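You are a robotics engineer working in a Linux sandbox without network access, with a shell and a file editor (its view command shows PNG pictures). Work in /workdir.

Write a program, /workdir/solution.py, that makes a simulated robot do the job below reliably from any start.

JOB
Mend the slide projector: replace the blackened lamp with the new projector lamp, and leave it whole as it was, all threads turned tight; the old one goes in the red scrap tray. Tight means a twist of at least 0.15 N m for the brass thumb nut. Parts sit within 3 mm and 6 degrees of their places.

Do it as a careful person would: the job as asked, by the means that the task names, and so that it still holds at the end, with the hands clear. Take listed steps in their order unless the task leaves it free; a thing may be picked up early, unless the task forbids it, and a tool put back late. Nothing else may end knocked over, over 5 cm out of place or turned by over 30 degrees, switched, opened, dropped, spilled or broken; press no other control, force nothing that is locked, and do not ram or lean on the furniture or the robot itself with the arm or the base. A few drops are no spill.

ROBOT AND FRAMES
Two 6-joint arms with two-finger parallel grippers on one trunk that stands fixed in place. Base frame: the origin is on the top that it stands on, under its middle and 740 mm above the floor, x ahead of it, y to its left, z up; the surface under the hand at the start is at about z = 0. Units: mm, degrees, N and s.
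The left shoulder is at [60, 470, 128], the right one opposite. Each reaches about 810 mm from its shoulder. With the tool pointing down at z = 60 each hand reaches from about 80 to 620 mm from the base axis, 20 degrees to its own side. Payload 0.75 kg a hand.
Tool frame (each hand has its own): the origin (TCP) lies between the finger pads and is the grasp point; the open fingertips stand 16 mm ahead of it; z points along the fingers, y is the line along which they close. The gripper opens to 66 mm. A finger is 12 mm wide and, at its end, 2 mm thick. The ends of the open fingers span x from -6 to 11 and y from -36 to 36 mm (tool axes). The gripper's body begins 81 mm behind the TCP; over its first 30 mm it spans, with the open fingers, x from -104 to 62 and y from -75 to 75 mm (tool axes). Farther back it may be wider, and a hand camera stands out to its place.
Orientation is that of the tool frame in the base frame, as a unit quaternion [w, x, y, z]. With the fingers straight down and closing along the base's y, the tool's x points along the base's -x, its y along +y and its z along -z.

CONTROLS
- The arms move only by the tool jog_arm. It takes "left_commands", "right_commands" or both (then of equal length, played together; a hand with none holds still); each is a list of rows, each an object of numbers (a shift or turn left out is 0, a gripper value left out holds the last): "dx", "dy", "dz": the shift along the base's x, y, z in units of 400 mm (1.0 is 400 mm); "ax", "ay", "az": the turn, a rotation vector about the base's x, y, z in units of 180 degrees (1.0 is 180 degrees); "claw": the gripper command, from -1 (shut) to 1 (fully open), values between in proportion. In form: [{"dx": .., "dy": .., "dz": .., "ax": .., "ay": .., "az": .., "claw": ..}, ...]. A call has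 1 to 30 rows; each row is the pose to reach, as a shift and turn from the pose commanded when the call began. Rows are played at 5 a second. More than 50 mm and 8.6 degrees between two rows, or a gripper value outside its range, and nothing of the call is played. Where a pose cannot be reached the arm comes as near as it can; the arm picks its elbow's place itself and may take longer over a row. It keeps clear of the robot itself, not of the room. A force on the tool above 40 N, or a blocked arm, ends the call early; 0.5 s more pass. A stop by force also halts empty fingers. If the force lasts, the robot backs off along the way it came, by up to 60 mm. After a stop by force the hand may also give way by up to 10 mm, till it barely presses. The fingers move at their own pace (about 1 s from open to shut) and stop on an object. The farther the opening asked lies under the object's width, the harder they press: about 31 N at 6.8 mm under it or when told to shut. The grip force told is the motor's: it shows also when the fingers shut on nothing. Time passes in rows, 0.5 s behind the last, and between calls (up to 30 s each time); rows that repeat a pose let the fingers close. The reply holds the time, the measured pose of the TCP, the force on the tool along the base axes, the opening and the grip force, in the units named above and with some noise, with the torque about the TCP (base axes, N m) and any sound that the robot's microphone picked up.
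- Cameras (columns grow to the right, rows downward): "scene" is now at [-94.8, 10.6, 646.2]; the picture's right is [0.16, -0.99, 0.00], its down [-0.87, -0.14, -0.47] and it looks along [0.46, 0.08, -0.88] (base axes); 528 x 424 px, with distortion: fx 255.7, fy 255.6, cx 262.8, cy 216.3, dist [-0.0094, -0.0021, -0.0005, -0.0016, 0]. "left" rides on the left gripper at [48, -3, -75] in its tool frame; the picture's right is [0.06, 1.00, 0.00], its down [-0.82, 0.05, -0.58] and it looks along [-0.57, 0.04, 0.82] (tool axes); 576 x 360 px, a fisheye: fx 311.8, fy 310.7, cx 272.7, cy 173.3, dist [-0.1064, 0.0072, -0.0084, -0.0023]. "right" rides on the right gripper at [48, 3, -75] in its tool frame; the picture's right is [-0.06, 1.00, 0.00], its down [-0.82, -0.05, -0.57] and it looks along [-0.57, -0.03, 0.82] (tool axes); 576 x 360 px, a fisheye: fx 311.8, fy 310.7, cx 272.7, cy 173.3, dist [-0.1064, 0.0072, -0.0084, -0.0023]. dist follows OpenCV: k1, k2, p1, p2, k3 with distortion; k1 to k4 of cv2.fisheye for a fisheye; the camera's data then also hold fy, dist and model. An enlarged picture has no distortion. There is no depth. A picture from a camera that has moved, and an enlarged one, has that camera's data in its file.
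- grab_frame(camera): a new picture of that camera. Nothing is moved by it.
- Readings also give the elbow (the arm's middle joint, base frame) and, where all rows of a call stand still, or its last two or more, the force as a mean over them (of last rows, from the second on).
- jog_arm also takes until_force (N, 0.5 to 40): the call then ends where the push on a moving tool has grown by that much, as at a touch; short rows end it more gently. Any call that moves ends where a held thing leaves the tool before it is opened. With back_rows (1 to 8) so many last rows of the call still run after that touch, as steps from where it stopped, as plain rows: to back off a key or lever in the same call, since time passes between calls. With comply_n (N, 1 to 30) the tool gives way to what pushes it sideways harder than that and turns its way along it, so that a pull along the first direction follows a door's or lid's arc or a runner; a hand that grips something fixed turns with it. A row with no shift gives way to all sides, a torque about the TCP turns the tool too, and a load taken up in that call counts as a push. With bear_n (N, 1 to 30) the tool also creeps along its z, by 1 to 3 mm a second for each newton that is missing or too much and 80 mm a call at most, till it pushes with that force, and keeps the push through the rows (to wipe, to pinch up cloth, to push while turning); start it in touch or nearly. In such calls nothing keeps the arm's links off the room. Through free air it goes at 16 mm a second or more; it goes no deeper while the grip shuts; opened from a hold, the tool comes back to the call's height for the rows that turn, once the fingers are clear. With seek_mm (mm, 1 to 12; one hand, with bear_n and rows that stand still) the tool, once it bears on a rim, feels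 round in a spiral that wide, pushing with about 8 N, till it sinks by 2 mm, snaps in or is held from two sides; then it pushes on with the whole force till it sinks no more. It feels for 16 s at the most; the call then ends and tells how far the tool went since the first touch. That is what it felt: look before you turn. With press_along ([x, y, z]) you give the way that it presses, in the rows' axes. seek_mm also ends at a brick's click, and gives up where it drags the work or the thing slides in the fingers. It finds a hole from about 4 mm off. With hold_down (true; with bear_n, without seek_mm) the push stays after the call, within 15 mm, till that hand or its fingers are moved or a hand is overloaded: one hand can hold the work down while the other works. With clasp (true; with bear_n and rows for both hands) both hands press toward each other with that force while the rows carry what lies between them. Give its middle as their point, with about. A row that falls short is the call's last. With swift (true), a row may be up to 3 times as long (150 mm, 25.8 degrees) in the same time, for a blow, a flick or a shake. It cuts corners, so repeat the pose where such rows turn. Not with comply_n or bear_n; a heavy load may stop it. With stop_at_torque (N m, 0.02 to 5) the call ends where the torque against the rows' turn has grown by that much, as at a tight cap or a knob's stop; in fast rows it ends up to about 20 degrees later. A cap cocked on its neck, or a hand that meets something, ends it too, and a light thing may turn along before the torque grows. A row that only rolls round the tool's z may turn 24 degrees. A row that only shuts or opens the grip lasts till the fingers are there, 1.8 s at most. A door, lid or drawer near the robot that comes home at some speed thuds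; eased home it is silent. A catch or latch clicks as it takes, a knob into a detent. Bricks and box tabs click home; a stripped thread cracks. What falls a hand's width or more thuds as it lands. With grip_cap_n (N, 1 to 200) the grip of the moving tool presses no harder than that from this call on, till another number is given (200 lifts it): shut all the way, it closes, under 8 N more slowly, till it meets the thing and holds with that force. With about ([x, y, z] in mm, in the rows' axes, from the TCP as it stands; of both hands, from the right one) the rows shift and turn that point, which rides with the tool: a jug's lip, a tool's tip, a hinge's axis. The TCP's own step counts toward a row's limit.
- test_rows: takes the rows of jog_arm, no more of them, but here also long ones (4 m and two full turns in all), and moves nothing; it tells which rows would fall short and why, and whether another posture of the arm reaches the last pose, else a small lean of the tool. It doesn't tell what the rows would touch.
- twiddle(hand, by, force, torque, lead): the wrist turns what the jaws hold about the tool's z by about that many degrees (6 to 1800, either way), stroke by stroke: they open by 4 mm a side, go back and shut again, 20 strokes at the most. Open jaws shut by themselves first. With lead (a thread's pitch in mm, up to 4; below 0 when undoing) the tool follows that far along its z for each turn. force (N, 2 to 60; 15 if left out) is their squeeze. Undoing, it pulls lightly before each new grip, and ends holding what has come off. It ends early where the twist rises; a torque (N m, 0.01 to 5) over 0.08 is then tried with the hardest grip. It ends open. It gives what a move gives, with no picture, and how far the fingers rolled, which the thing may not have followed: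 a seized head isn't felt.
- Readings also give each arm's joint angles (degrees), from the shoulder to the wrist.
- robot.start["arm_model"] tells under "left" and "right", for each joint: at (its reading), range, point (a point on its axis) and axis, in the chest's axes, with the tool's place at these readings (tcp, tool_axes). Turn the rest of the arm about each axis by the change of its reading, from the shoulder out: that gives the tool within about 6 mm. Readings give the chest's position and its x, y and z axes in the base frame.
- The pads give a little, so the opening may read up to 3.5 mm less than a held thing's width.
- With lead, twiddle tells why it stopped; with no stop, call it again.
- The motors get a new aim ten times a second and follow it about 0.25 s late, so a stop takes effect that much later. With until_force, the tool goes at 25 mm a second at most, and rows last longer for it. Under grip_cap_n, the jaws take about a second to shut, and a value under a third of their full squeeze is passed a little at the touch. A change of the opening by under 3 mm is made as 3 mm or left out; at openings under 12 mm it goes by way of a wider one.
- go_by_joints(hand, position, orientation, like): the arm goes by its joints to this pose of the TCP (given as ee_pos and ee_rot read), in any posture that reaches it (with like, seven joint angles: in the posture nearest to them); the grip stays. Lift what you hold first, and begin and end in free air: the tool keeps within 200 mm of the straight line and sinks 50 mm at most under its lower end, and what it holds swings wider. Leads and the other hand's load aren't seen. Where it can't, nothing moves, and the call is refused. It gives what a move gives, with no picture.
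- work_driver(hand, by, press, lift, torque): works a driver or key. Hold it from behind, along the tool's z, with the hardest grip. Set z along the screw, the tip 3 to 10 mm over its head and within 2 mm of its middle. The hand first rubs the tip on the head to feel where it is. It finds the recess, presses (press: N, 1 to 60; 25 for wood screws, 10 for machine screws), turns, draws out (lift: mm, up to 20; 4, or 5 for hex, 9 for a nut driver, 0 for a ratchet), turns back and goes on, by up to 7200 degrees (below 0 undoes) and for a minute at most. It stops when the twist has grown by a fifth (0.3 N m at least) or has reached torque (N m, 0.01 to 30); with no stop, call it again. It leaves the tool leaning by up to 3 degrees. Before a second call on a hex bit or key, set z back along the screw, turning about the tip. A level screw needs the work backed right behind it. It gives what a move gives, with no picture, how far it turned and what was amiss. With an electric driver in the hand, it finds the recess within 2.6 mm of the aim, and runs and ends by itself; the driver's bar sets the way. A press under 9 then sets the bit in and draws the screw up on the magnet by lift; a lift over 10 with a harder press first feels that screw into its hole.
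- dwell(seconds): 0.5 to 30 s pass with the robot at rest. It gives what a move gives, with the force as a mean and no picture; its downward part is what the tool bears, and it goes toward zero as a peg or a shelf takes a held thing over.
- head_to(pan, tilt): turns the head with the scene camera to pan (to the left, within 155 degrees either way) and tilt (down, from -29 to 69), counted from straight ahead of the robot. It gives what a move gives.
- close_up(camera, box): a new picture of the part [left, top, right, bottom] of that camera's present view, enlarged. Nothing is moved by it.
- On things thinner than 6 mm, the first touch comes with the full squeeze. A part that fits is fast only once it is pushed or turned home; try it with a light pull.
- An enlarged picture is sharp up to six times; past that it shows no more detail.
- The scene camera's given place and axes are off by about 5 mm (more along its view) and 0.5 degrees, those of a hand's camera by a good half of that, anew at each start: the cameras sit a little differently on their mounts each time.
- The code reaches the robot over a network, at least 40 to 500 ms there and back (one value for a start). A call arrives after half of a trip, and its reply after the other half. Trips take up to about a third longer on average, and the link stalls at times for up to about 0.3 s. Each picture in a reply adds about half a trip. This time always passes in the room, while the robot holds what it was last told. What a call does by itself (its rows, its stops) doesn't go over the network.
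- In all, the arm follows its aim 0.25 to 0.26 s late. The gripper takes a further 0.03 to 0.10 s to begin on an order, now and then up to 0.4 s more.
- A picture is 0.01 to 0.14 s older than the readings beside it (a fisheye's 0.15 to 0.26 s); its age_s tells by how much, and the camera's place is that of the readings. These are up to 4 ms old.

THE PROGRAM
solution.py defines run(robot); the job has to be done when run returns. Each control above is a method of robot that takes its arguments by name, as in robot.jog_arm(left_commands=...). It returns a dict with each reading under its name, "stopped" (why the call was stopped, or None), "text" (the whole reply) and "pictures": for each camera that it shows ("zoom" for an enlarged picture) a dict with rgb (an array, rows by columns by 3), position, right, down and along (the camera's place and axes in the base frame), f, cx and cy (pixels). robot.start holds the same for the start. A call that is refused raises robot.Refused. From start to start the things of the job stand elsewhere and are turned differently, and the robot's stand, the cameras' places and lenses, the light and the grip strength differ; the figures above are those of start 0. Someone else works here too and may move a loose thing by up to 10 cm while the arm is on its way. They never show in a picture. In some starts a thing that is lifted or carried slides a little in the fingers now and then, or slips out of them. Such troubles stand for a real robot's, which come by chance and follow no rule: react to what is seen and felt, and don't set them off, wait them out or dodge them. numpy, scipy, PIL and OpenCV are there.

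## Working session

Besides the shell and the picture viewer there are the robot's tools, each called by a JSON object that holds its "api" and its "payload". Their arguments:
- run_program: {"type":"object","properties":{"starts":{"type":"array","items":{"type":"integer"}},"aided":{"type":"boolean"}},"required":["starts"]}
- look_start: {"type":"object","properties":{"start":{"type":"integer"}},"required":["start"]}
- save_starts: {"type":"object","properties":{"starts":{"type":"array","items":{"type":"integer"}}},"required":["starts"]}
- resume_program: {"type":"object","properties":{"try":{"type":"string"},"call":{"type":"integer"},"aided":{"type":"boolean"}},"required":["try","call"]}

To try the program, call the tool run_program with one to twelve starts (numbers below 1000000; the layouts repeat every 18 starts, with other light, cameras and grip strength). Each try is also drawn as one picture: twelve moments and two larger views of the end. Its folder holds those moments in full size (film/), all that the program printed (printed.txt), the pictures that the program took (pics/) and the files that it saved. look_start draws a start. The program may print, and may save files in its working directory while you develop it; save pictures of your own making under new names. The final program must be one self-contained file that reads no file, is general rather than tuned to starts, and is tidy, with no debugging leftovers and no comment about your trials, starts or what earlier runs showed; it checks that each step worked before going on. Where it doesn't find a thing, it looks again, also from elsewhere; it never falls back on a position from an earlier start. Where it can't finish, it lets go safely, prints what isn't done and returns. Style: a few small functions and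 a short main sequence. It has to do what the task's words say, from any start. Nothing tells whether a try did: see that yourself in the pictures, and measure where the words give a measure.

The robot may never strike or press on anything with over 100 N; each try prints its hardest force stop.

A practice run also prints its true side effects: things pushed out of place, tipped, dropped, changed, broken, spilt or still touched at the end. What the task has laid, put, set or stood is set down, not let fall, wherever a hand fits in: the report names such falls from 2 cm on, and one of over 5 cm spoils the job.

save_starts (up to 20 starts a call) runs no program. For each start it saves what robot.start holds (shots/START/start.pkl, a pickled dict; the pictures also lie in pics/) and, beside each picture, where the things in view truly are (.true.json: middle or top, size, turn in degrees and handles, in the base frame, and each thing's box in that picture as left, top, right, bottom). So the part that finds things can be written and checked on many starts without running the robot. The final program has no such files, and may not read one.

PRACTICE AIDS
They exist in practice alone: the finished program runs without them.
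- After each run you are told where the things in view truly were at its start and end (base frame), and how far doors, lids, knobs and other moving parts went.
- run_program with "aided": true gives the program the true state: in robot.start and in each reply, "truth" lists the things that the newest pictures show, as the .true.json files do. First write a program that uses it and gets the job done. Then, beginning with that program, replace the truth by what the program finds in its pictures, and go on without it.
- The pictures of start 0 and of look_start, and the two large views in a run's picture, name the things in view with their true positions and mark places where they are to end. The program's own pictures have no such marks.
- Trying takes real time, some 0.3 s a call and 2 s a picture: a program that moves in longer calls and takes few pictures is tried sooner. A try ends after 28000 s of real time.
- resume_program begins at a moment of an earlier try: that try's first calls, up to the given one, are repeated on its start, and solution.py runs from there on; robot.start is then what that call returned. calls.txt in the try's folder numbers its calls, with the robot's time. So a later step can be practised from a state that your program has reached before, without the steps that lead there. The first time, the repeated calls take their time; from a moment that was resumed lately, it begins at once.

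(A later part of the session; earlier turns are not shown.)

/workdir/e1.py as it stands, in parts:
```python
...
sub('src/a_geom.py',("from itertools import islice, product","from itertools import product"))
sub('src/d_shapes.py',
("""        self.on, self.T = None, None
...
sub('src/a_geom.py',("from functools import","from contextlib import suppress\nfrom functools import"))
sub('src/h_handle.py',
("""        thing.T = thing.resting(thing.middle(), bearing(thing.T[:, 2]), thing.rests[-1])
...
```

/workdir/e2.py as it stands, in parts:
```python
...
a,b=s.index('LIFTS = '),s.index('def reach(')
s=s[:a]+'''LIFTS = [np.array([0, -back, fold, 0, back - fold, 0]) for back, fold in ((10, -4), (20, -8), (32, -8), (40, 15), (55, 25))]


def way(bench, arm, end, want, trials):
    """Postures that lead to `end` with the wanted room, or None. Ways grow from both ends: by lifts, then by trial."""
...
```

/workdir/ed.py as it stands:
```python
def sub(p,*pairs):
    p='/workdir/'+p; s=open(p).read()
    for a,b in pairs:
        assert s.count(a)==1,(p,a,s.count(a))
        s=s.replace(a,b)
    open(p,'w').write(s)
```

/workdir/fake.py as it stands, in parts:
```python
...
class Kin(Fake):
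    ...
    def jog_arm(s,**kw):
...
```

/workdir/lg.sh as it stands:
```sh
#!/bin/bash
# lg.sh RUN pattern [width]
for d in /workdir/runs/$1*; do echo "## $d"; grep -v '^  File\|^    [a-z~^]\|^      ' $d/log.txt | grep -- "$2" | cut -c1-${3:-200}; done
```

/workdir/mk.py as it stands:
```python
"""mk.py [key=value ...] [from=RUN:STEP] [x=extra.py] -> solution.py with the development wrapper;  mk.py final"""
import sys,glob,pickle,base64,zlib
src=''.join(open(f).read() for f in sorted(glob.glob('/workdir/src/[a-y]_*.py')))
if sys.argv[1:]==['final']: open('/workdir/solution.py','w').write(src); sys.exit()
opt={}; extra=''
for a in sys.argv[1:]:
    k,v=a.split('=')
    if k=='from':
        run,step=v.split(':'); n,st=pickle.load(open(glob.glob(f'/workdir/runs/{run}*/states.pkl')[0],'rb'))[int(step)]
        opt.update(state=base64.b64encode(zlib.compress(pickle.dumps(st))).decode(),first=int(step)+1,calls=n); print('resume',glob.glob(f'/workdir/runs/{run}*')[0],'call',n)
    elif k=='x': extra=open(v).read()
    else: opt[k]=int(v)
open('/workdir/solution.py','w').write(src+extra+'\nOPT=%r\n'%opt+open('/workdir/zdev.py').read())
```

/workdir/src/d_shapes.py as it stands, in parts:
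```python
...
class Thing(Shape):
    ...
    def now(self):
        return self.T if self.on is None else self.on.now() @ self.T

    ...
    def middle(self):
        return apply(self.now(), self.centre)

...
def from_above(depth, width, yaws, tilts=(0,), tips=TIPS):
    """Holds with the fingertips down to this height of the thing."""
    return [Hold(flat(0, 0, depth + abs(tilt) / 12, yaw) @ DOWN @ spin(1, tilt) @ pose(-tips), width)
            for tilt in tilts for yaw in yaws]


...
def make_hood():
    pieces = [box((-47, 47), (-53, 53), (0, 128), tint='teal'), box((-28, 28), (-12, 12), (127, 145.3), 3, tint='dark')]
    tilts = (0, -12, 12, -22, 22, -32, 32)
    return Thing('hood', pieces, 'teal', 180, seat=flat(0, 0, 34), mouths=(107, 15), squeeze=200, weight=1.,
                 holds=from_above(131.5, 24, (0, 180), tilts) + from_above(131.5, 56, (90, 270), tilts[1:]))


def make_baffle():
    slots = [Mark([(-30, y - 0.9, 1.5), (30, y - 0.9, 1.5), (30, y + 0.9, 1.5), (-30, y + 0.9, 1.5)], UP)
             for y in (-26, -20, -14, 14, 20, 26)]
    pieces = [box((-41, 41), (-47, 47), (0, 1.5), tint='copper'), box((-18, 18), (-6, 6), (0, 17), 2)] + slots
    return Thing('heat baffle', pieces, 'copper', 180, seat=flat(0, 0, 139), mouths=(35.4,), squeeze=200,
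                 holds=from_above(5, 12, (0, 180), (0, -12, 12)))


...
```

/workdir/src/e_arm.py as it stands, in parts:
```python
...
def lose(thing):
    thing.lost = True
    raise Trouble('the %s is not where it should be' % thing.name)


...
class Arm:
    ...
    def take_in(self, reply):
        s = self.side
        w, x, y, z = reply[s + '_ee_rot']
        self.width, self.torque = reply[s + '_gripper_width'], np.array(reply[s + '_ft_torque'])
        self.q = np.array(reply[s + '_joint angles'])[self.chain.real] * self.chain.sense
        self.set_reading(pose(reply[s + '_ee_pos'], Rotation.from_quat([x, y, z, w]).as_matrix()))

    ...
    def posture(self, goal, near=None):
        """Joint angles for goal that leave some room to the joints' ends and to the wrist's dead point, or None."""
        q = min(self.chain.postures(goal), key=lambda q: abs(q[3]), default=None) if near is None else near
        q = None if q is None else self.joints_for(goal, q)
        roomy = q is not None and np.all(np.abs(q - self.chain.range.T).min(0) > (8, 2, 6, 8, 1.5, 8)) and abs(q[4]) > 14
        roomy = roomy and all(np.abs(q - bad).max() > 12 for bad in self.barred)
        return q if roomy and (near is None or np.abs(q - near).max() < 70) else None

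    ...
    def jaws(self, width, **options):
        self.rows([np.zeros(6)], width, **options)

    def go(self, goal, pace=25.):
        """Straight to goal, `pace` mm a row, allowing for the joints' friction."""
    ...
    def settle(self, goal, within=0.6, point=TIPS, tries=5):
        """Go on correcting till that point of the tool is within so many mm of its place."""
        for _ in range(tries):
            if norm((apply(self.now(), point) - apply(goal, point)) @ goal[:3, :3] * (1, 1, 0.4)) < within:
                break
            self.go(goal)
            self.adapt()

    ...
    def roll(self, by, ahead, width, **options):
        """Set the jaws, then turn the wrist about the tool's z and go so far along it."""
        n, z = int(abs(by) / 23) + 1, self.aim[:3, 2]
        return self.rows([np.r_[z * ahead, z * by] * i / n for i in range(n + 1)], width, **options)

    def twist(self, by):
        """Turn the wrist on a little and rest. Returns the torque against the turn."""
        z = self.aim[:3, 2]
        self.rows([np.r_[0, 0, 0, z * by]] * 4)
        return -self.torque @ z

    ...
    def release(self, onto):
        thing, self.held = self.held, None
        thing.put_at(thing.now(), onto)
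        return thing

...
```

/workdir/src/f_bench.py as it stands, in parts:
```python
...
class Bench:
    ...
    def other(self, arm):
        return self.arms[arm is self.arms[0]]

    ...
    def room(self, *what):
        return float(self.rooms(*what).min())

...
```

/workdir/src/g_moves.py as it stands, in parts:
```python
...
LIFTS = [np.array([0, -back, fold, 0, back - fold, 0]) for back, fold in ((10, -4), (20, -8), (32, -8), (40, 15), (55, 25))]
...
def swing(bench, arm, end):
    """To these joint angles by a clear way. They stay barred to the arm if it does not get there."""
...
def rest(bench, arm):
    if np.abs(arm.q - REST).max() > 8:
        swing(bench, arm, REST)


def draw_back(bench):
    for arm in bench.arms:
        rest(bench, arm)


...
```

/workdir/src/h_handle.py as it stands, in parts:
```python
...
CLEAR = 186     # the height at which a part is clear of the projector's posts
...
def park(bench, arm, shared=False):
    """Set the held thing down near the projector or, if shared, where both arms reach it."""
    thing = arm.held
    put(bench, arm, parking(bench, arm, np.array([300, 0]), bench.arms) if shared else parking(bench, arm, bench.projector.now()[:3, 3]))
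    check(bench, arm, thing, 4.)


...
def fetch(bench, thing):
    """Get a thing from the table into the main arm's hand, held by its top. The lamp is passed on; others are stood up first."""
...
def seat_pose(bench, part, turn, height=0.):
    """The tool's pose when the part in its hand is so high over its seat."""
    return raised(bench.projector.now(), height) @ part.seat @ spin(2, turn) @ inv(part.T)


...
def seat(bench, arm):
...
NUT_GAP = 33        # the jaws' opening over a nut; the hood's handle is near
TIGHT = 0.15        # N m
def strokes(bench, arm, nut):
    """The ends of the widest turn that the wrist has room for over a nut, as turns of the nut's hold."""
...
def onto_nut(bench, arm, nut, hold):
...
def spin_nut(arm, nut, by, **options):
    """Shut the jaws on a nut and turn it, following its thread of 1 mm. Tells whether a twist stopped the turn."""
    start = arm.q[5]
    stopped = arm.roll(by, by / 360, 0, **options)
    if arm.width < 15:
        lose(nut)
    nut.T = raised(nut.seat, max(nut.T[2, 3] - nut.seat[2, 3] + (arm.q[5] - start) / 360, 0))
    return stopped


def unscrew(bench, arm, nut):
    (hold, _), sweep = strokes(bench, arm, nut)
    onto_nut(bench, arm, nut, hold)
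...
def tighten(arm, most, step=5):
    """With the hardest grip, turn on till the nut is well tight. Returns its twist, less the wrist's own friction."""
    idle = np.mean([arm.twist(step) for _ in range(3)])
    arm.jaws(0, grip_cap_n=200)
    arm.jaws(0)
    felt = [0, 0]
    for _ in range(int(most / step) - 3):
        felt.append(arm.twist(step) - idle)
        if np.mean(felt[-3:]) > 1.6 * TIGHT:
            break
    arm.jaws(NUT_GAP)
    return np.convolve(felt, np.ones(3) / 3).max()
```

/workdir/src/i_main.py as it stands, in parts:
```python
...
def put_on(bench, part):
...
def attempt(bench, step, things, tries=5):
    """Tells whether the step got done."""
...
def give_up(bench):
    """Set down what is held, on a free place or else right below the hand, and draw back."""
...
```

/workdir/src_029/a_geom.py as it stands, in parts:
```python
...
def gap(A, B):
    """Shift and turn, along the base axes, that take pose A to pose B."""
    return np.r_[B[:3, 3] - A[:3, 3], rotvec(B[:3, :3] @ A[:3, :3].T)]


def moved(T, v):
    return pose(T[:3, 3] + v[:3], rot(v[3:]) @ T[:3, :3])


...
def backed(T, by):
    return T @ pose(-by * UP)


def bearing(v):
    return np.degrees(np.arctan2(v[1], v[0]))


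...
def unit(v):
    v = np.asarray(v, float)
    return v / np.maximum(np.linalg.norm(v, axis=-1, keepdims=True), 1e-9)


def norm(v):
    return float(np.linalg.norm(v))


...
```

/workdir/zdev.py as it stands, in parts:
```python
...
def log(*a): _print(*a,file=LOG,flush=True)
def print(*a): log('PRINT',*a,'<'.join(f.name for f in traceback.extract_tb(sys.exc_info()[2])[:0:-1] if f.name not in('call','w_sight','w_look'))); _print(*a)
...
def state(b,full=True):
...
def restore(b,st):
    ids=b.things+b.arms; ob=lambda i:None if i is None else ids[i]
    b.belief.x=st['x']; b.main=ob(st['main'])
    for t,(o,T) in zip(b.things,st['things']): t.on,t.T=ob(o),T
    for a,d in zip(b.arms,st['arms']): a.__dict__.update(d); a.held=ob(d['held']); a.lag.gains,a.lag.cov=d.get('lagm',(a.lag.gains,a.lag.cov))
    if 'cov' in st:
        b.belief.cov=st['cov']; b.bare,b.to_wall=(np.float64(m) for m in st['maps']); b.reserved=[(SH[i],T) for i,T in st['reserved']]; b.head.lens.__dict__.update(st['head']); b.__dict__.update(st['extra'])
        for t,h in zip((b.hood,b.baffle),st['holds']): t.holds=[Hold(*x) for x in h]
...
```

```bash
cd /workdir && grep -n -B24 'TIGHTEN 0.186' runs/029_start32/log.txt | cut -c1-150 | head -14; for f in runs/02[789]_start*/log.txt runs/030*/log.txt; do python3 - $f <<'EOF'
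import sys,re
cur=[]
for l in open(sys.argv[1]):
    if '<tighten' in l and 'Mz' in l:
        m=re.search(r'Mz(-?[0-9.]+) w([0-9.]+)/([0-9.]+)',l); cur.append(('j' if 'jaws' in l else 't',float(m.group(1)),float(m.group(2)),float(m.group(3))))
    if l.startswith('TIGHTEN'):
        t=[c for c in cur if c[0]=='t']
        print(sys.argv[1][5:17],l.split()[1],'N',t[-1][3],'idle',[round(100*c[1]) for c in t[:3]],[round(100*c[1]) for c in t[3:]],'w',t[3][2],t[-1][2]); cur=[]
EOF
done
```

```text
732-1097.9 l go<settle<screw_on P[ -1.7 -37.8 190.7] ln[0.4 0.2] j6 161 lag[-0.1 -2.6 16.4 -0.9] F[0.3, -2.5, -2.1] Mz-0.04 w32.8/0.1  
733-1099.0 l go<settle<screw_on P[ -1.  -37.2 191.8] ln[0.1 0.1] j6 161 lag[ 3.2 -2.5 15.5 -0.6] F[0.1, 0.4, -2.6] Mz0.01 w32.8/0.1  
734-1100.2 l go<settle<screw_on P[ -0.7 -38.5 190.9] ln[ 0.  -0.1] j6 160 lag[ 3.8 -3.5  7.8 -0.7] F[-2.3, 4.8, -1.9] Mz0.06 w32.8/0.1  
735-1101.9 l twist<tighten<tighten P[  0.  -38.9 190.1] ln[0.1 0. ] j6 156 lag[ 3.1 -3.2  8.6 -0.9] F[-1.7, 5.2, -1.9] Mz0.12 w32.8/0.0  
736-1103.7 l twist<tighten<tighten P[  0.5 -40.5 190.1] ln[ 0.2 -0.4] j6 151 lag[ 2.5 -1.6  8.6 -1. ] F[0.2, -0.8, 0.3] Mz0.1 w32.8/0.1  
737-1105.4 l twist<tighten<tighten P[  0.3 -40.5 190. ] ln[ 0.1 -0.4] j6 146 lag[ 2.7 -1.6  8.7 -1.3] F[-0.3, -0.2, -0.2] Mz0.09 w32.8/0.2  
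738-1106.8 l jaws<tighten<tighten P[ -0.3 -39.8 189.8] ln[-0.  -0.2] j6 146 lag[ 3.4 -2.2  8.9 -1.1] F[-1.8, 2.2, 0.3] Mz0.13 w22.6/29.3  
739-1107.9 l jaws<tighten<tighten P[ -0.3 -39.8 189.8] ln[-0.  -0.2] j6 146 lag[ 3.4 -2.2  8.9 -1.1] F[-1.4, 2.6, -0.5] Mz0.11 w22.6/29.4  
740-1109.6 l twist<tighten<tighten P[ -0.3 -39.5 189.8] ln[-0.1 -0.2] j6 141 lag[ 3.4 -2.5  8.9 -1.4] F[-2.9, 2.1, 0.0] Mz0.2 w22.6/29.0  
741-1111.4 l twist<tighten<tighten P[ -0.3 -39.5 189.8] ln[-0.1 -0. ] j6 136 lag[ 3.4 -2.6  8.9 -1.4] F[-1.4, 2.2, 0.0] Mz0.3 w22.6/28.8  
742-1113.2 l twist<tighten<tighten P[ -1. -40. 190.] ln[-0.1 -0.1] j6 131 lag[ 4.1 -2.   8.7 -1.6] F[-1.3, -1.2, 5.3] Mz0.24 w22.3/29.2  
743-1115.0 l twist<tighten<tighten P[ -1.7 -40.3 189.8] ln[-0.2 -0.3] j6 126 lag[ 4.7 -1.7  8.9 -1.4] F[-2.4, 0.9, 0.7] Mz0.31 w22.4/28.8  
744-1116.7 l twist<tighten<tighten P[ -2.7 -40.8 189.8] ln[-0.2 -0.4] j6 121 lag[ 5.7 -1.2  8.9 -1.4] F[-1.9, -0.1, -0.1] Mz0.24 w22.3/28.5  
745-1118.4 l twist<tighten<tighten P[ -3.6 -41.1 189.8] ln[-0.2 -0.5] j6 117 lag[ 6.6 -0.8  8.9 -1.5] F[-2.2, -1.3, -0.2] Mz0.31 w22.3/28.5  
027_start2/l 0.25 N 32.9 idle [7, 6, 6] [24, 35, 35] w 22.6 22.6
027_start2/l 0.252 N 32.7 idle [8, 7, 6] [10, 16, 23, 30, 31, 35] w 22.6 22.6
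027_start3/l 0.275 N 32.8 idle [8, 8, 5] [19, 28, 30, 46] w 22.6 22.6
027_start3/l 0.261 N 32.8 idle [9, 9, 9] [27, 31, 23, 27, 37, 39] w 22.6 22.4
027_start9/l 0.218 N 32.9 idle [3, 8, 7] [23, 29, 27, 28, 21, 27, 20, 19, 18, 19, 21, 19, 19, 8, 12] w 22.5 15.5
027_start9/l 0.223 N 33.6 idle [6, 8, 10] [25, 29, 26, 16, 30, 32, 28, 23, 30, 22, 22, 13, 24, 17, 29] w 22.5 18.5
028_start22/ 0.243 N 32.8 idle [8, 8, 9] [14, 15, 23, 30, 36, 33] w 22.4 22.4
028_start22/ 0.262 N 32.8 idle [9, 6, 5] [9, 10, 15, 19, 22, 24, 33, 34, 33] w 22.4 22.4
028_start23/ 0.25 N 32.7 idle [6, 5, 7] [14, 10, 16, 25, 33, 36] w 22.6 22.4
028_start23/ 0.265 N 32.4 idle [8, 8, 9] [13, 11, 24, 32, 35, 42] w 22.6 22.6
028_start25/ 0.272 N 32.6 idle [6, 4, 9] [20, 16, 25, 26, 11, 25, 26, 38, 37] w 22.4 21.3
028_start25/ 0.247 N 33.1 idle [3, 8, 4] [35, 27, 27] w 22.4 22.7
028_start26/ 0.223 N 33.1 idle [9, 6, 6] [24, 32, 32, 24, 27, 36, 23, 25, 30, 21, 21, 26, 14, 31, 17] w 22.3 17.7
028_start26/ 0.297 N 32.6 idle [13, 8, 6] [9, 10, 21, 23, 30, 43, 42] w 22.6 22.3
028_start28/ 0.242 N 32.2 idle [7, 8, 6] [15, 29, 31, 34, 30] w 22.6 22.6
028_start28/ 0.255 N 33.2 idle [1, 6, 5] [23, 24, 33, 32] w 22.6 22.6
029_start29/ 0.24 N 32.9 idle [1, 8, 6] [15, 14, 19, 27, 34, 23, 30] w 22.6 22.5
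029_start29/ 0.244 N 33.4 idle [3, 2, 5] [8, 15, 18, 32, 20, 29, 34] w 22.6 22.5
029_start30/ 0.302 N 32.4 idle [3, 7, 5] [27, 32, 45] w 22.4 22.4
029_start30/ 0.303 N 32.8 idle [4, 8, 8] [12, 8, 9, 15, 20, 21, 30, 38, 42] w 22.4 22.6
029_start31/ 0.261 N 33.1 idle [2, 7, 5] [14, 13, 19, 28, 19, 23, 29, 30, 35] w 22.4 22.7
029_start31/ 0.279 N 32.8 idle [7, 8, 6] [19, 28, 29, 34, 40] w 22.7 22.7
029_start32/ 0.272 N 28.7 idle [9, 7, 8] [27, 32, 36, 38] w 22.6 22.6
029_start32/ 0.186 N 29.7 idle [12, 10, 9] [20, 30, 24, 31, 24, 31, 19, 26, 22, 23, 18, 23, 20, 11, 23] w 22.6 14.8
029_start33/ 0.248 N 32.7 idle [5, 7, 4] [27, 29, 34] w 22.5 22.5
029_start33/ 0.254 N 33.0 idle [5, 5, 8] [22, 26, 33, 34] w 22.5 22.5
030_start42/ 0.247 N 32.5 idle [6, 4, 8] [22, 24, 32, 36] w 22.5 22.5
030_start42/ 0.22 N 33.4 idle [9, 8, 11] [11, 13, 23, 21, 20, 25, 30, 31, 32, 21, 26, 19, 14, 17, 26] w 22.8 20.0
```

```bash
cd /workdir && cat > x6.py <<'EOF'

def probe(bench, nut):
    arm = bench.main
    (hold, _), sweep = strokes(bench, arm, nut)
    onto_nut(bench, arm, nut, hold)
    arm.settle(nut.now() @ hold.T, 1., (0, 0, 0), 3)
    idle = [arm.twist(-4) for _ in range(4)]
    arm.jaws(0, grip_cap_n=200); arm.jaws(0)
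    out = []
    for i in range(16):
        t = arm.twist(-4)
        r = bench.robot.grab_frame(camera=arm.side)
        n = min([x for x in r['truth'] if 'nut' in x['name']], key=lambda x: norm(np.array(x['centre']) - nut.middle()), default={})
        out.append((round(t - np.mean(idle), 2), n.get('yaw', n.get('turn'))))
    log('PROBE', np.round(idle, 2), out, n)
    arm.jaws(NUT_GAP); arm.go(backed(arm.now(), 35), 12)
_so = steps_of
def steps_of(b): return _so(b)[:13] + [('p', probe, (n,)) for n in b.nuts]
EOF
python3 mk.py tries=1 from=030_start42:12 x=x6.py; tail -3 runs/030_start42/calls.txt | cut -c1-200; wc -l runs/030_start42/calls.txt
```

```text
resume /workdir/runs/030_start42 call 642
641 997.0 s jog_arm
642 997.3 s close_up
643 999.9 s go_by_joints
643 runs/030_start42/calls.txt
```

{"api": "resume_program", "payload": {"try": "030_start42", "call": 642, "aided": true}}

```text
start 42: the program ran to its end; ended at 1097 s after 95 calls; force stops 0; side effects: none; picture: runs/031_start42/film.png
truly, at the start (base frame, mm): slide projector middle [221.0, -26.0, 87.0], turned -120.0 degrees; lamp hood middle [254.0, 31.0, 107.0], turned -120.0 degrees; new projector lamp middle [275.0, -318.0, 24.0], turned 139.0 degrees; brass thumb nut middle [222.0, 50.0, 178.0], turned -120.0 degrees; brass thumb nut middle [287.0, 12.0, 178.0], turned -120.0 degrees; scrap top [203.0, 387.0, 4.0], turned -119.0 degrees; spare lamp parts board middle [243.0, -279.0, 11.0], turned -103.0 degrees; red scrap tray middle [203.0, 387.0, 15.0], turned -119.0 degrees
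truly, at the end (base frame, mm): slide projector middle [221.0, -26.0, 87.0], turned -120.0 degrees; lamp hood middle [254.0, 30.0, 107.0], turned -121.0 degrees; brass thumb nut middle [222.0, 50.0, 178.0], turned -26.0 degrees; brass thumb nut middle [287.0, 12.0, 178.0], turned -49.0 degrees; blackened lamp middle [199.0, 393.0, 20.0], turned -19.0 degrees; scrap top [203.0, 387.0, 4.0], turned -119.0 degrees; spare lamp parts board middle [243.0, -279.0, 11.0], turned -103.0 degrees; red scrap tray middle [203.0, 387.0, 15.0], turned -119.0 degrees
Done.
```

```bash
cd /workdir && grep PROBE runs/031*/log.txt | sed 's/np.float64//g'
```

```text
PROBE [-0.06 -0.1  -0.07 -0.06] [((-0.17), -83.0), ((-0.17), -82.0), ((-0.16), -78.0), ((-0.12), -74.0), ((-0.1), -70.0), ((-0.1), -66.0), ((-0.03), -62.0), ((0.0), -58.0), ((-0.02), -54.0), ((-0.08), -50.0), ((-0.02), -46.0), ((-0.03), -42.0), ((-0.01), -38.0), ((-0.05), -34.0), ((0.0), -30.0), ((-0.05), -26.0)] {'name': 'brass thumb nut', 'centre': [222.0, 50.0, 178.0], 'size': [24.0, 24.0, 32.0], 'yaw': -26.0, 'tilt': 0, 'foot_top_z': [162.0, 194.0]}
PROBE [-0.08 -0.04 -0.09 -0.07] [((-0.12), -110.0), ((-0.04), -105.0), ((-0.05), -102.0), ((-0.07), -97.0), ((-0.02), -93.0), ((-0.03), -89.0), ((-0.03), -85.0), ((-0.03), -81.0), ((-0.01), -78.0), ((-0.02), -74.0), ((-0.03), -70.0), ((-0.01), -65.0), ((-0.07), -62.0), ((-0.04), -57.0), ((-0.06), -53.0), ((-0.03), -49.0)] {'name': 'brass thumb nut', 'centre': [287.0, 12.0, 178.0], 'size': [24.0, 24.0, 32.0], 'yaw': -49.0, 'tilt': 0, 'foot_top_z': [162.0, 194.0]}
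```

```bash
cd /workdir && cat > x6.py <<'EOF'

def yaws(bench, arm):
    r = bench.robot.grab_frame(camera=arm.side)
    return [(x['centre'][0], x['yaw']) for x in r['truth'] if 'nut' in x['name']]
def probe(bench, nut):
    arm = bench.main
    log('PROBE start', yaws(bench, arm))
    bench.robot.dwell(seconds=30)
    log('PROBE dwell', yaws(bench, arm))
    (hold, _), sweep = strokes(bench, arm, nut)
    onto_nut(bench, arm, nut, hold)
    arm.settle(nut.now() @ hold.T, 1., (0, 0, 0), 3)
    log('PROBE onto', yaws(bench, arm))
    idle = [arm.twist(-2) for _ in range(4)]
    log('PROBE idle', yaws(bench, arm))
    arm.jaws(0, grip_cap_n=200); arm.jaws(0)
    log('PROBE grip', yaws(bench, arm))
    out = []
    for i in range(14):
        t = arm.twist(-2)
        log('PROBE', round(t - np.mean(idle), 2), yaws(bench, arm))
    arm.jaws(NUT_GAP); arm.go(backed(arm.now(), 35), 12)
_so = steps_of
def steps_of(b): return _so(b)[:13] + [('p', probe, (n,)) for n in b.nuts]
EOF
sed -i 's/for n in b.nuts\]/for n in b.nuts[::-1]]/' x6.py; awk '/STEP 12/,0' runs/030_start42/log.txt | cut -c1-150 | tail -n 42
```

```text
935.0 l roll<spin_nut<screw_on P[ -0.2 -38.8 194.7] ln[0.4 0.1] j6 -159 lag[ 3.   2.7 13.4 -0.1] F[1.2, -6.9, -0.2] Mz0.1 w23.0/10.8  
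939.4 l roll<screw_on<put_on P[ -2.2 -37.6 194.9] ln[0.1 0.2] j6 158 lag[ 1.   1.5 13.2  1. ] F[1.7, -5.2, 0.8] Mz-0.05 w33.0/0.0  
940.4 l go<settle<screw_on P[  0.6 -38.6 192.5] ln[-0.   0.1] j6 160 lag[-0.3 -3.5  8.5  0.1] F[-2.5, 6.7, -2.7] Mz-0.09 w33.0/0.0  
945.9 l roll<spin_nut<screw_on P[ -0.  -38.6 191.4] ln[-0.6 -0.3] j6 -159 lag[-0.6 -4.   8.6 -0.9] F[-1.2, 4.0, 4.4] Mz0.13 w23.0/10.1  
950.3 l roll<screw_on<put_on P[  2.9 -37.6 191.3] ln[-0. -0.] j6 158 lag[ 0.  -1.   8.8  0.9] F[-0.1, 1.8, -0.1] Mz-0.07 w33.0/0.1  
951.3 l go<settle<screw_on P[ -0.6 -36.7 192.4] ln[0.1 0.2] j6 160 lag[ 1.   2.5 14.6  0.8] F[3.2, -7.4, 2.2] Mz-0.11 w33.0/0.0  
952.2 l go<settle<screw_on P[ -0.7 -37.9 192.5] ln[-0. -0.] j6 160 lag[-3.3  0.9 14.4 -0.1] F[3.0, -4.8, 0.1] Mz0.03 w33.0/0.1  
957.9 l roll<spin_nut<screw_on P[  0.1 -39.1 192.4] ln[0. 0.] j6 -133 lag[ 0.1 -0.8 11.3  0. ] F[1.6, -2.8, 3.2] Mz-0.15 w23.0/10.4 stopped in row 15 
962.0 l roll<screw_on<put_on P[ -1.4 -39.1 189.4] ln[-0.5  0.1] j6 160 lag[-0.7 -2.1 14.2 -0.3] F[0.3, 2.3, -1.6] Mz-0.05 w33.0/0.1  
963.0 l go<settle<screw_on P[ -0.1 -37.8 189. ] ln[-0.3 -0.1] j6 161 lag[ 2.7 -2.2 10.5 -0.3] F[-3.3, 6.8, -3.1] Mz-0.04 w33.0/0.1  
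964.0 l go<settle<screw_on P[ -0.6 -37.3 192. ] ln[-0.3  0.2] j6 161 lag[ 1.2 -0.5 20.2 -0.9] F[0.4, -2.3, -2.0] Mz0.07 w33.0/0.1  
965.5 l twist<tighten<tighten P[  0.2 -36.7 194.9] ln[0.2 0.6] j6 156 lag[ 1.1  0.5 17.3 -1. ] F[1.2, -4.0, -0.6] Mz0.09 w33.0/0.0  
967.1 l twist<tighten<tighten P[  0.1 -36.9 195.2] ln[0.2 0.6] j6 151 lag[ 1.2  0.3 17.  -1.2] F[1.2, -2.7, -1.7] Mz0.08 w33.0/0.1  
968.7 l twist<tighten<tighten P[ -0.  -36.9 195.4] ln[0.2 0.6] j6 146 lag[ 1.1  0.2 16.8 -1.1] F[2.4, -4.1, 0.0] Mz0.11 w33.0/0.0  
969.8 l jaws<tighten<tighten P[  0.7 -38.3 195.2] ln[0.3 0.5] j6 146 lag[ 2.7  0.1 17.  -1. ] F[0.8, -3.3, -0.5] Mz0.01 w22.8/33.1  
970.8 l jaws<tighten<tighten P[  0.7 -38.3 195.2] ln[0.3 0.5] j6 146 lag[ 2.7  0.1 17.  -1. ] F[-0.3, -3.3, 0.2] Mz0.02 w22.8/33.2  
972.3 l twist<tighten<tighten P[  0.8 -38.4 195.2] ln[0.3 0.3] j6 141 lag[ 2.8  0.1 17.  -1.2] F[-0.8, -0.7, 1.3] Mz0.11 w22.8/32.5  
973.9 l twist<tighten<tighten P[  0.8 -38.5 195.2] ln[0.3 0.4] j6 136 lag[ 2.9  0.1 17.  -1. ] F[-0.1, -1.3, 0.7] Mz0.13 w22.8/33.0  
975.5 l twist<tighten<tighten P[  0.8 -38.5 195.2] ln[0.3 0.4] j6 131 lag[ 2.9  0.1 17.  -1.2] F[1.2, -4.9, 2.1] Mz0.23 w22.8/32.9  
977.0 l twist<tighten<tighten P[  0.9 -38.6 195.2] ln[0.3 0.5] j6 126 lag[ 3.   0.1 17.  -1.2] F[-0.1, -1.2, -1.0] Mz0.21 w22.8/32.8  
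978.6 l twist<tighten<tighten P[  1.5 -38.9 195.6] ln[0.4 0.5] j6 121 lag[ 3.6  0.5 16.7 -1.4] F[-0.2, -1.6, 0.0] Mz0.2 w22.5/33.5  
980.1 l twist<tighten<tighten P[  1.4 -38.9 195.5] ln[0.4 0.5] j6 116 lag[ 3.6  0.4 16.7 -1.1] F[-2.1, -0.2, -0.1] Mz0.25 w22.5/33.8  
981.7 l twist<tighten<tighten P[  1.8 -39.2 195.6] ln[0.5 0.5] j6 111 lag[ 4.   0.6 16.7 -1. ] F[0.0, -4.8, 2.0] Mz0.3 w22.5/33.2  
983.2 l twist<tighten<tighten P[  1.8 -39.5 195.4] ln[0.4 0.5] j6 106 lag[ 4.3  0.4 16.8 -1.3] F[-0.8, -3.5, 0.1] Mz0.31 w22.5/32.5  
984.8 l twist<tighten<tighten P[  2.5 -39.6 195.6] ln[0.8 0.5] j6 101 lag[ 4.7  1.  16.7 -0.9] F[-1.4, -2.2, 0.0] Mz0.32 w22.5/32.8  
986.3 l twist<tighten<tighten P[  3.2 -40.8 195.6] ln[0.7 0.4] j6 96 lag[ 6.1  1.  16.7 -0.7] F[-0.2, -2.0, 0.8] Mz0.21 w22.2/33.5  
987.9 l twist<tighten<tighten P[  3.7 -41.2 195.5] ln[0.9 0.4] j6 91 lag[ 6.7  1.2 16.8 -1. ] F[-2.0, -0.5, -0.2] Mz0.26 w22.2/32.8  
989.5 l twist<tighten<tighten P[  4.5 -42.5 195.8] ln[0.8 0.2] j6 86 lag[ 8.2  1.2 16.5 -0.6] F[-2.1, -2.0, 0.5] Mz0.19 w21.8/33.2  
991.0 l twist<tighten<tighten P[  4.7 -43.5 195.6] ln[0.7 0.2] j6 81 lag[ 9.2  0.9 16.7 -0.3] F[-2.6, -3.1, 0.2] Mz0.14 w21.0/33.2  
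992.6 l twist<tighten<tighten P[  4.8 -44.5 195.6] ln[0.7 0.1] j6 76 lag[10.1  0.5 16.6 -0.6] F[-3.3, -1.5, 0.4] Mz0.17 w20.5/33.5  
994.1 l twist<tighten<tighten P[  4.9 -45.5 195.5] ln[ 0.6 -0.1] j6 71 lag[11.   0.1 16.7 -0.3] F[-4.3, 0.2, -0.2] Mz0.26 w20.0/33.4  
995.7 l jaws<tighten<tighten P[  5.1 -45.8 195.3] ln[ 0.6 -0.1] j6 71 lag[11.3  0.1 16.9 -0.2] F[1.4, -1.3, -0.6] Mz0.01 w33.0/0.1  
TIGHTEN 0.22
997.0 l go<screw_on<put_on P[  4.3 -45.6 226.4] ln[0.9 0.2] j6 71 lag[ 2.5 -1.4 12.8 -0.7] F[-3.2, 6.8, -4.0] Mz0.06 w33.0/0.1  
  FIT19 l sight<misfit<misfit 0.83 n573 0.1s cam [ 0.1 -0.1  0.1 -0.   0.1 -0. ] | thumb nut 0.92 [-0.4  0.2  0.2  0.2  0.3  0.2] | thumb nut 1.00 [-0
MISFIT thumb nut [1.  0.4] [-0.02 -0.56  0.9  -0.38  0.05  0.16] err [-2.  -1.3 -0.4] tilt [0, 0]
CHECKPOINT 12 calls 642 True
===== STEP 13 draw_back [] t 997.0 cpu 6
999.9 l swing<swing<rest B[281.7 470.8 345.6] ln[ 6.4 -0.6] j6 -0 lag F[3.1, -0.8, 3.3] Mz0.08 w33.0/0.0  
CHECKPOINT 13 calls 643 True
PRINT Done. 
END t 999.9 cpu 6
```

```bash
cd /workdir && python3 mk.py tries=1 from=030_start42:12 x=x6.py
```

```text
resume /workdir/runs/030_start42 call 642
```

{"api": "resume_program", "payload": {"try": "030_start42", "call": 642, "aided": true}}

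```text
start 42: the program ran to its end; ended at 1155 s after 100 calls; force stops 0; side effects: none; picture: runs/032_start42/film.png
truly, at the start (base frame, mm): slide projector middle [221.0, -26.0, 87.0], turned -120.0 degrees; lamp hood middle [254.0, 31.0, 107.0], turned -120.0 degrees; new projector lamp middle [275.0, -318.0, 24.0], turned 139.0 degrees; brass thumb nut middle [222.0, 50.0, 178.0], turned -120.0 degrees; brass thumb nut middle [287.0, 12.0, 178.0], turned -120.0 degrees; scrap top [203.0, 387.0, 4.0], turned -119.0 degrees; spare lamp parts board middle [243.0, -279.0, 11.0], turned -103.0 degrees; red scrap tray middle [203.0, 387.0, 15.0], turned -119.0 degrees
truly, at the end (base frame, mm): slide projector middle [221.0, -26.0, 87.0], turned -120.0 degrees; lamp hood middle [254.0, 30.0, 107.0], turned -121.0 degrees; brass thumb nut middle [222.0, 50.0, 178.0], turned -65.0 degrees; brass thumb nut middle [287.0, 12.0, 178.0], turned -86.0 degrees; blackened lamp middle [199.0, 393.0, 20.0], turned -19.0 degrees; scrap top [203.0, 387.0, 4.0], turned -119.0 degrees; spare lamp parts board middle [243.0, -279.0, 11.0], turned -103.0 degrees; red scrap tray middle [203.0, 387.0, 15.0], turned -119.0 degrees
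Done.
```

```bash
cd /workdir && grep PROBE runs/032*/log.txt | sed 's/np.float64//g;s/PROBE//' | tr '\n' ';'
```

```text
 start [(222.0, -83.0), (287.0, -113.0)]; dwell [(222.0, -83.0), (287.0, -113.0)]; onto [(222.0, -83.0), (287.0, -113.0)]; idle [(222.0, -83.0), (287.0, -113.0)]; grip [(222.0, -83.0), (287.0, -113.0)]; -0.12 [(222.0, -83.0), (287.0, -111.0)]; -0.09 [(222.0, -83.0), (287.0, -110.0)]; -0.07 [(222.0, -83.0), (287.0, -108.0)]; -0.07 [(222.0, -83.0), (287.0, -106.0)]; -0.03 [(222.0, -83.0), (287.0, -104.0)]; -0.07 [(222.0, -83.0), (287.0, -102.0)]; -0.01 [(222.0, -83.0), (287.0, -100.0)]; -0.09 [(222.0, -83.0), (287.0, -97.0)]; -0.02 [(222.0, -83.0), (287.0, -96.0)]; -0.04 [(222.0, -83.0), (287.0, -94.0)]; -0.01 [(222.0, -83.0), (287.0, -92.0)]; 0.03 [(222.0, -83.0), (287.0, -90.0)]; 0.0 [(222.0, -83.0), (287.0, -88.0)]; -0.06 [(222.0, -83.0), (287.0, -86.0)]; start [(222.0, -83.0), (287.0, -86.0)]; dwell [(222.0, -83.0), (287.0, -86.0)]; onto [(222.0, -83.0), (287.0, -86.0)]; idle [(222.0, -83.0), (287.0, -86.0)]; grip [(222.0, -83.0), (287.0, -86.0)]; -0.1 [(222.0, -83.0), (287.0, -86.0)]; -0.14 [(222.0, -82.0), (287.0, -86.0)]; -0.07 [(222.0, -82.0), (287.0, -86.0)]; -0.13 [(222.0, -81.0), (287.0, -86.0)]; -0.08 [(222.0, -81.0), (287.0, -86.0)]; -0.16 [(222.0, -81.0), (287.0, -86.0)]; -0.13 [(222.0, -78.0), (287.0, -86.0)]; -0.13 [(222.0, -77.0), (287.0, -86.0)]; -0.13 [(222.0, -75.0), (287.0, -86.0)]; -0.09 [(222.0, -73.0), (287.0, -86.0)]; -0.1 [(222.0, -71.0), (287.0, -86.0)]; -0.07 [(222.0, -69.0), (287.0, -86.0)]; -0.06 [(222.0, -67.0), (287.0, -86.0)]; -0.01 [(222.0, -65.0), (287.0, -86.0)];
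```

```bash
cd /workdir && cat > /tmp/e.py <<'EOF'
from ed import sub
sub('src/h_handle.py',
("""    start = arm.q[5]
    for _ in range(int(16 * 360 / sweep)):
        stopped = spin_nut(arm, nut, sweep, grip_cap_n=12, stop_at_torque=0.06)
        arm.roll(arm.q[5] - start, 0, NUT_GAP)
        arm.settle(nut.now() @ hold.T, 1., (0, 0, 0), 3)
        if stopped and tighten(arm, min(sweep, 90)) > TIGHT + 0.03:
            return arm.go(backed(arm.now(), 35), 12)
        if stopped:
            arm.roll(arm.q[5] - start, 0, NUT_GAP)
    raise""","""    start, down, twists = arm.q[5], False, np.zeros(0)
    for _ in range(int(14 * 360 / sweep) + 6):
        if down:
            twists = np.r_[twists, tighten(arm, min(sweep, 90))]
            if twists[-1] > 1.75 * TIGHT or np.sum(twists > 1.2 * TIGHT) > 2:
                return arm.go(backed(arm.now(), 35), 12)
            down = twists[-1] > 0.6 * TIGHT
        else:
            down = spin_nut(arm, nut, sweep, grip_cap_n=12, stop_at_torque=0.06)
        arm.roll(arm.q[5] - start, 0, NUT_GAP)
        arm.settle(nut.now() @ hold.T, 1., (0, 0, 0), 3)
    raise"""),
('''"""With the hardest grip, turn on till the nut is well tight. Returns its twist, less the wrist's own friction."""''',
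'''"""With the hardest grip, turn on till the nut is well tight or the fingers slip. Returns the twist, less the wrist's friction."""'''),
("""    felt = [0, 0]
""","""    felt, start = [0, 0], arm.now()
"""),
("if np.mean(felt[-3:]) > 1.6 * TIGHT:","if np.mean(felt[-3:]) > 1.85 * TIGHT or norm(gap(start, arm.now())[:2]) > 3:"))
sub('src/d_shapes.py',("holds=from_above(131.5, 24, (0, 180), tilts) + from_above(131.5, 56, (90, 270), tilts[1:]))","holds=from_above(129, 24, (0, 180), tilts) + from_above(129, 56, (90, 270), tilts[1:]))"),
("holds=from_above(5, 12, (0, 180), (0, -12, 12)))","holds=from_above(2.7, 12, (0, 180), (0, -12, 12)))"))
EOF
python3 /tmp/e.py; cat > xdrop.py <<'EOF'

RNG = np.random.default_rng(OPT_SEED)
def truth_of(bench, thing):
    r = bench.robot.grab_frame(camera='scene')
    key = {'heat baffle':'baffle','new lamp':'new','old lamp':'blackened','thumb nut':'nut'}.get(thing.name, thing.name)
    return [(x['centre'], x['yaw'], x['tilt']) for x in r['truth'] if key in x['name']]
def drop_now(bench, arm, toward):
    v = unit(toward * (1, 1, 0)) * RNG.uniform(5, 30)
    rows = [dict(dx=v[0] * i / 400, dy=v[1] * i / 400, claw=(arm.width + 8) / 33 - 1 if i > 1 else -1) for i in (1, 2, 3)]
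    thing = arm.release(None); at = thing.middle()
    r = bench.robot.jog_arm(**{arm.side + '_commands': rows})
    arm.take_in(r); arm.aim = moved(arm.aim, np.r_[3 * v, 0, 0, 0])
    arm.jaws(0)
    log('DROP', thing.name, at.round(), 'v', v.round(), [l for l in r['text'].split('\n') if 'heard' in l])
    thing.T = moved(thing.T, np.r_[3 * v, 0, 0, 0])
    lose(thing)
def drop_test(bench, thing, state):
    arm = bench.main
    rest(bench, bench.other(arm))
    if state:
        log('TRUTH', thing.name, truth_of(bench, thing), 'believed', thing.middle().round(), thing.now()[:3, 2].round(2))
    fetch(bench, thing)
    if not state:
        state.append(1)
        q = arm.posture(seat_pose(bench, thing, 0 if thing.period else bearing(thing.holds[0].T[:, 1]) - bearing(thing.T[1]), CLEAR - thing.seat[2, 3]))
        for f in RNG.uniform(0.25, 0.75, 30):
            mid = arm.q + (q - arm.q) * f + LIFTS[0]
            if bench.room(arm, mid) > 10: break
        swing(bench, arm, mid)
        drop_now(bench, arm, bench.projector.now()[:3, 3] - thing.middle())
    if thing is bench.new:
        put_on(bench, thing)
    else:
        park(bench, arm)
    log('TESTOK', thing.name)
def guarded(bench, thing):
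    if not attempt(bench, drop_test, (thing, []), 4):
        with suppress(Exception): draw_back(bench)
        log('TESTFAIL', thing.name, truth_of(bench, thing)); thing.lost = False
        give_up(bench)
_so = steps_of
def steps_of(b): return _so(b)[:7] + [('p', guarded, (eval('b.' + n),)) for n in OPT_THINGS.split()]
EOF
cat > mkdrop.sh <<'EOF'
#!/bin/bash
# mkdrop.sh RUN_start seed "things"
(echo; echo "OPT_SEED=$2; OPT_THINGS='$3'"; cat xdrop.py) > /tmp/xd.py; python3 mk.py raw=1 tries=1 from=$1:6 x=/tmp/xd.py
EOF
chmod +x mkdrop.sh; ./mkdrop.sh 029_start31 1 "nuts[0] nuts[1] chimney baffle new hood"
```

```text
resume /workdir/runs/029_start31 call 279
```

{"api": "resume_program", "payload": {"try": "029_start31", "call": 279, "aided": true}}

```text
start 31: the program ran to its end; ended at 1710 s after 718 calls; force stops 0; side effects: pj lamp broken; pj baffle was dropped, not set down; pj hood was dropped, not set down; pj nut0 was dropped, not set down; pj chimney was dropped, not set down; pj nut1 was dropped, not set down; picture: runs/033_start31/film.png
truly, at the start (base frame, mm): slide projector middle [215.0, 105.0, 87.0], turned 19.0 degrees; lamp hood middle [152.0, 84.0, 107.0], turned 19.0 degrees; new projector lamp middle [417.0, 273.0, 24.0], turned 12.0 degrees; brass thumb nut middle [164.0, 48.0, 178.0], turned 19.0 degrees; brass thumb nut middle [140.0, 120.0, 178.0], turned 19.0 degrees; scrap top [20.0, -179.0, 4.0], turned 42.0 degrees; spare lamp parts board middle [467.0, 273.0, 11.0], turned 43.0 degrees
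truly, at the end (base frame, mm): slide projector middle [215.0, 105.0, 87.0], turned 19.0 degrees; lamp chimney middle [57.0, 129.0, 23.0], turned -30.0 degrees; copper heat baffle middle [416.0, 288.0, 9.0], turned 70.0 degrees; lamp hood middle [293.0, 277.0, 62.0], turned -109.0 degrees; new projector lamp middle [11668.0, -1413.0, -60708.0], turned 19.0 degrees; brass thumb nut middle [124.0, 182.0, 16.0], turned 168.0 degrees; brass thumb nut middle [-74.0, 222.0, 12.0], turned 156.0 degrees; blackened lamp middle [22.0, -173.0, 20.0], turned 132.0 degrees; scrap top [20.0, -178.0, 4.0], turned 42.0 degrees
truly, parts that move: toaster browning dial turns from 0 (shut) to 250 (open) degrees: 100 at the start, 100 to 100 on the way, 100 at the end; toaster cancel button slides from 0 (shut) to 2 (open) mm: -0 at the start, -0 to -0 on the way, -0 at the end
Trouble: the thumb nut is not where it should be
Trouble: there is no room to take the thumb nut
Trouble: there is no room to take the thumb nut
Trouble: there is no room to take the thumb nut
Trouble: the thumb nut is not where it should be
Trouble: the chimney is not where it should be
Trouble: the chimney is not to be found
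Trouble: there is no room to take the chimney
Trouble: there is no room to take the chimney
Trouble: the heat baffle is not where it should be
Trouble: the heat baffle is not to be found
Trouble: the heat baffle is not to be found
Trouble: there is no room to take the heat baffle
Trouble: the new lamp is not where it should be
Trouble: the new lamp is not to be found
Trouble: the new lamp is not to be found
Trouble: the new lamp is not to be found
Trouble: the hood is not where it should be
Trouble: the left arm does not reach
Trouble: the left arm does not reach
Trouble: the left arm does not reach
Done.
```

```bash
cd /workdir && ./lg.sh 033 'DROP\|TRUTH\|TEST\|PRINT\|REFUSED\|END\|Error' 200
```

```text
## /workdir/runs/033_start31
DROP thumb nut [124. 154. 208.] v [  6. -17.  -0.] ['heard: thud']
PRINT Trouble: the thumb nut is not where it should be lose<drop_now<drop_test
TRUTH thumb nut [([128.0, 156.0, 11.0], -158.0, 76), ([178.0, 242.0, 16.0], 156.0, 0)] believed [128. 152.  13.] [-0.31  0.92  0.24]
PRINT Trouble: there is no room to take the thumb nut choose<best_hold<grip<pick<pick_up<fetch<drop_test
TRUTH thumb nut [([128.0, 156.0, 11.0], -158.0, 76), ([178.0, 242.0, 16.0], 156.0, 0)] believed [128. 152.  13.] [-0.31  0.92  0.24]
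PRINT Trouble: there is no room to take the thumb nut choose<best_hold<grip<pick<pick_up<fetch<drop_test
TRUTH thumb nut [([128.0, 156.0, 11.0], -158.0, 76), ([178.0, 242.0, 16.0], 156.0, 0)] believed [128. 152.  13.] [-0.31  0.92  0.24]
PRINT Trouble: there is no room to take the thumb nut choose<best_hold<grip<pick<pick_up<fetch<drop_test
TESTFAIL thumb nut [([128.0, 156.0, 11.0], -158.0, 76), ([178.0, 242.0, 16.0], 156.0, 0)]
DROP thumb nut [169. 222. 161.] v [-1. -5. -0.] ['heard: thud']
PRINT Trouble: the thumb nut is not where it should be lose<drop_now<drop_test
TRUTH thumb nut [([128.0, 156.0, 11.0], -158.0, 76), ([167.0, 221.0, 16.0], -131.0, 0)] believed [168. 218.  15.] [0. 0. 1.]
TESTOK thumb nut
DROP chimney [ 89. 165. 253.] v [  9. -12.  -0.] ['heard: thud']
PRINT Trouble: the chimney is not where it should be lose<drop_now<drop_test
PRINT Trouble: the chimney is not to be found find<find_again<recover
TRUTH chimney [([57.0, 129.0, 23.0], -30.0, 90)] believed [-351.  -52.   23.] [-0.5  -0.87 -0.  ]
PRINT Trouble: there is no room to take the chimney choose<best_hold<grip<pick<pick_up<fetch<drop_test
TRUTH chimney [([57.0, 129.0, 23.0], -30.0, 90)] believed [-351.  -52.   23.] [-0.5  -0.87 -0.  ]
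PRINT Trouble: there is no room to take the chimney choose<best_hold<grip<pick<pick_up<fetch<drop_test
TESTFAIL chimney [([57.0, 129.0, 23.0], -30.0, 90)]
DROP heat baffle [329. 327. 171.] v [ -8. -11.  -0.] ['heard: thud']
PRINT Trouble: the heat baffle is not where it should be lose<drop_now<drop_test
PRINT Trouble: the heat baffle is not to be found find<find_again<recover
PRINT Trouble: the heat baffle is not to be found find<find_again<recover
TRUTH heat baffle [([417.0, 287.0, 10.0], 72.0, 162)] believed [422. 285.   9.] [-0.01 -0.    1.  ]
PRINT Trouble: there is no room to take the heat baffle choose<best_hold<grip<pick<pick_up<fetch<drop_test
TESTFAIL heat baffle [([417.0, 287.0, 10.0], 72.0, 162)]
DROP new lamp [183.  91. 333.] v [-8. -3. -0.] ['heard: crash']
PRINT Trouble: the new lamp is not where it should be lose<drop_now<drop_test
PRINT Trouble: the new lamp is not to be found find<find_again<recover
TRUTH new lamp [([11668.0, -1413.0, -60708.0], 19.0, 3)] believed [ 64. 187.  18.] [-0.98  0.19 -0.02]
PRINT Trouble: the new lamp is not to be found find<grip<pick<pick_up<fetch<drop_test
TRUTH new lamp [([11668.0, -1413.0, -60708.0], 19.0, 3)] believed [ 64. 187.  18.] [-0.98  0.19 -0.02]
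PRINT Trouble: the new lamp is not to be found find<grip<pick<pick_up<fetch<drop_test
TESTFAIL new lamp [([11668.0, -1413.0, -60708.0], 19.0, 3)]
DROP hood [206. 228. 287.] v [ -4. -12.  -0.] ['heard: thud']
PRINT Trouble: the hood is not where it should be lose<drop_now<drop_test
PRINT Trouble: the left arm does not reach go<recover
PRINT Trouble: the left arm does not reach go<recover
PRINT Trouble: the left arm does not reach go<recover
TESTFAIL hood [([293.0, 277.0, 62.0], -109.0, 108)]
PRINT Done. 
END t 1709.2 cpu 227
```

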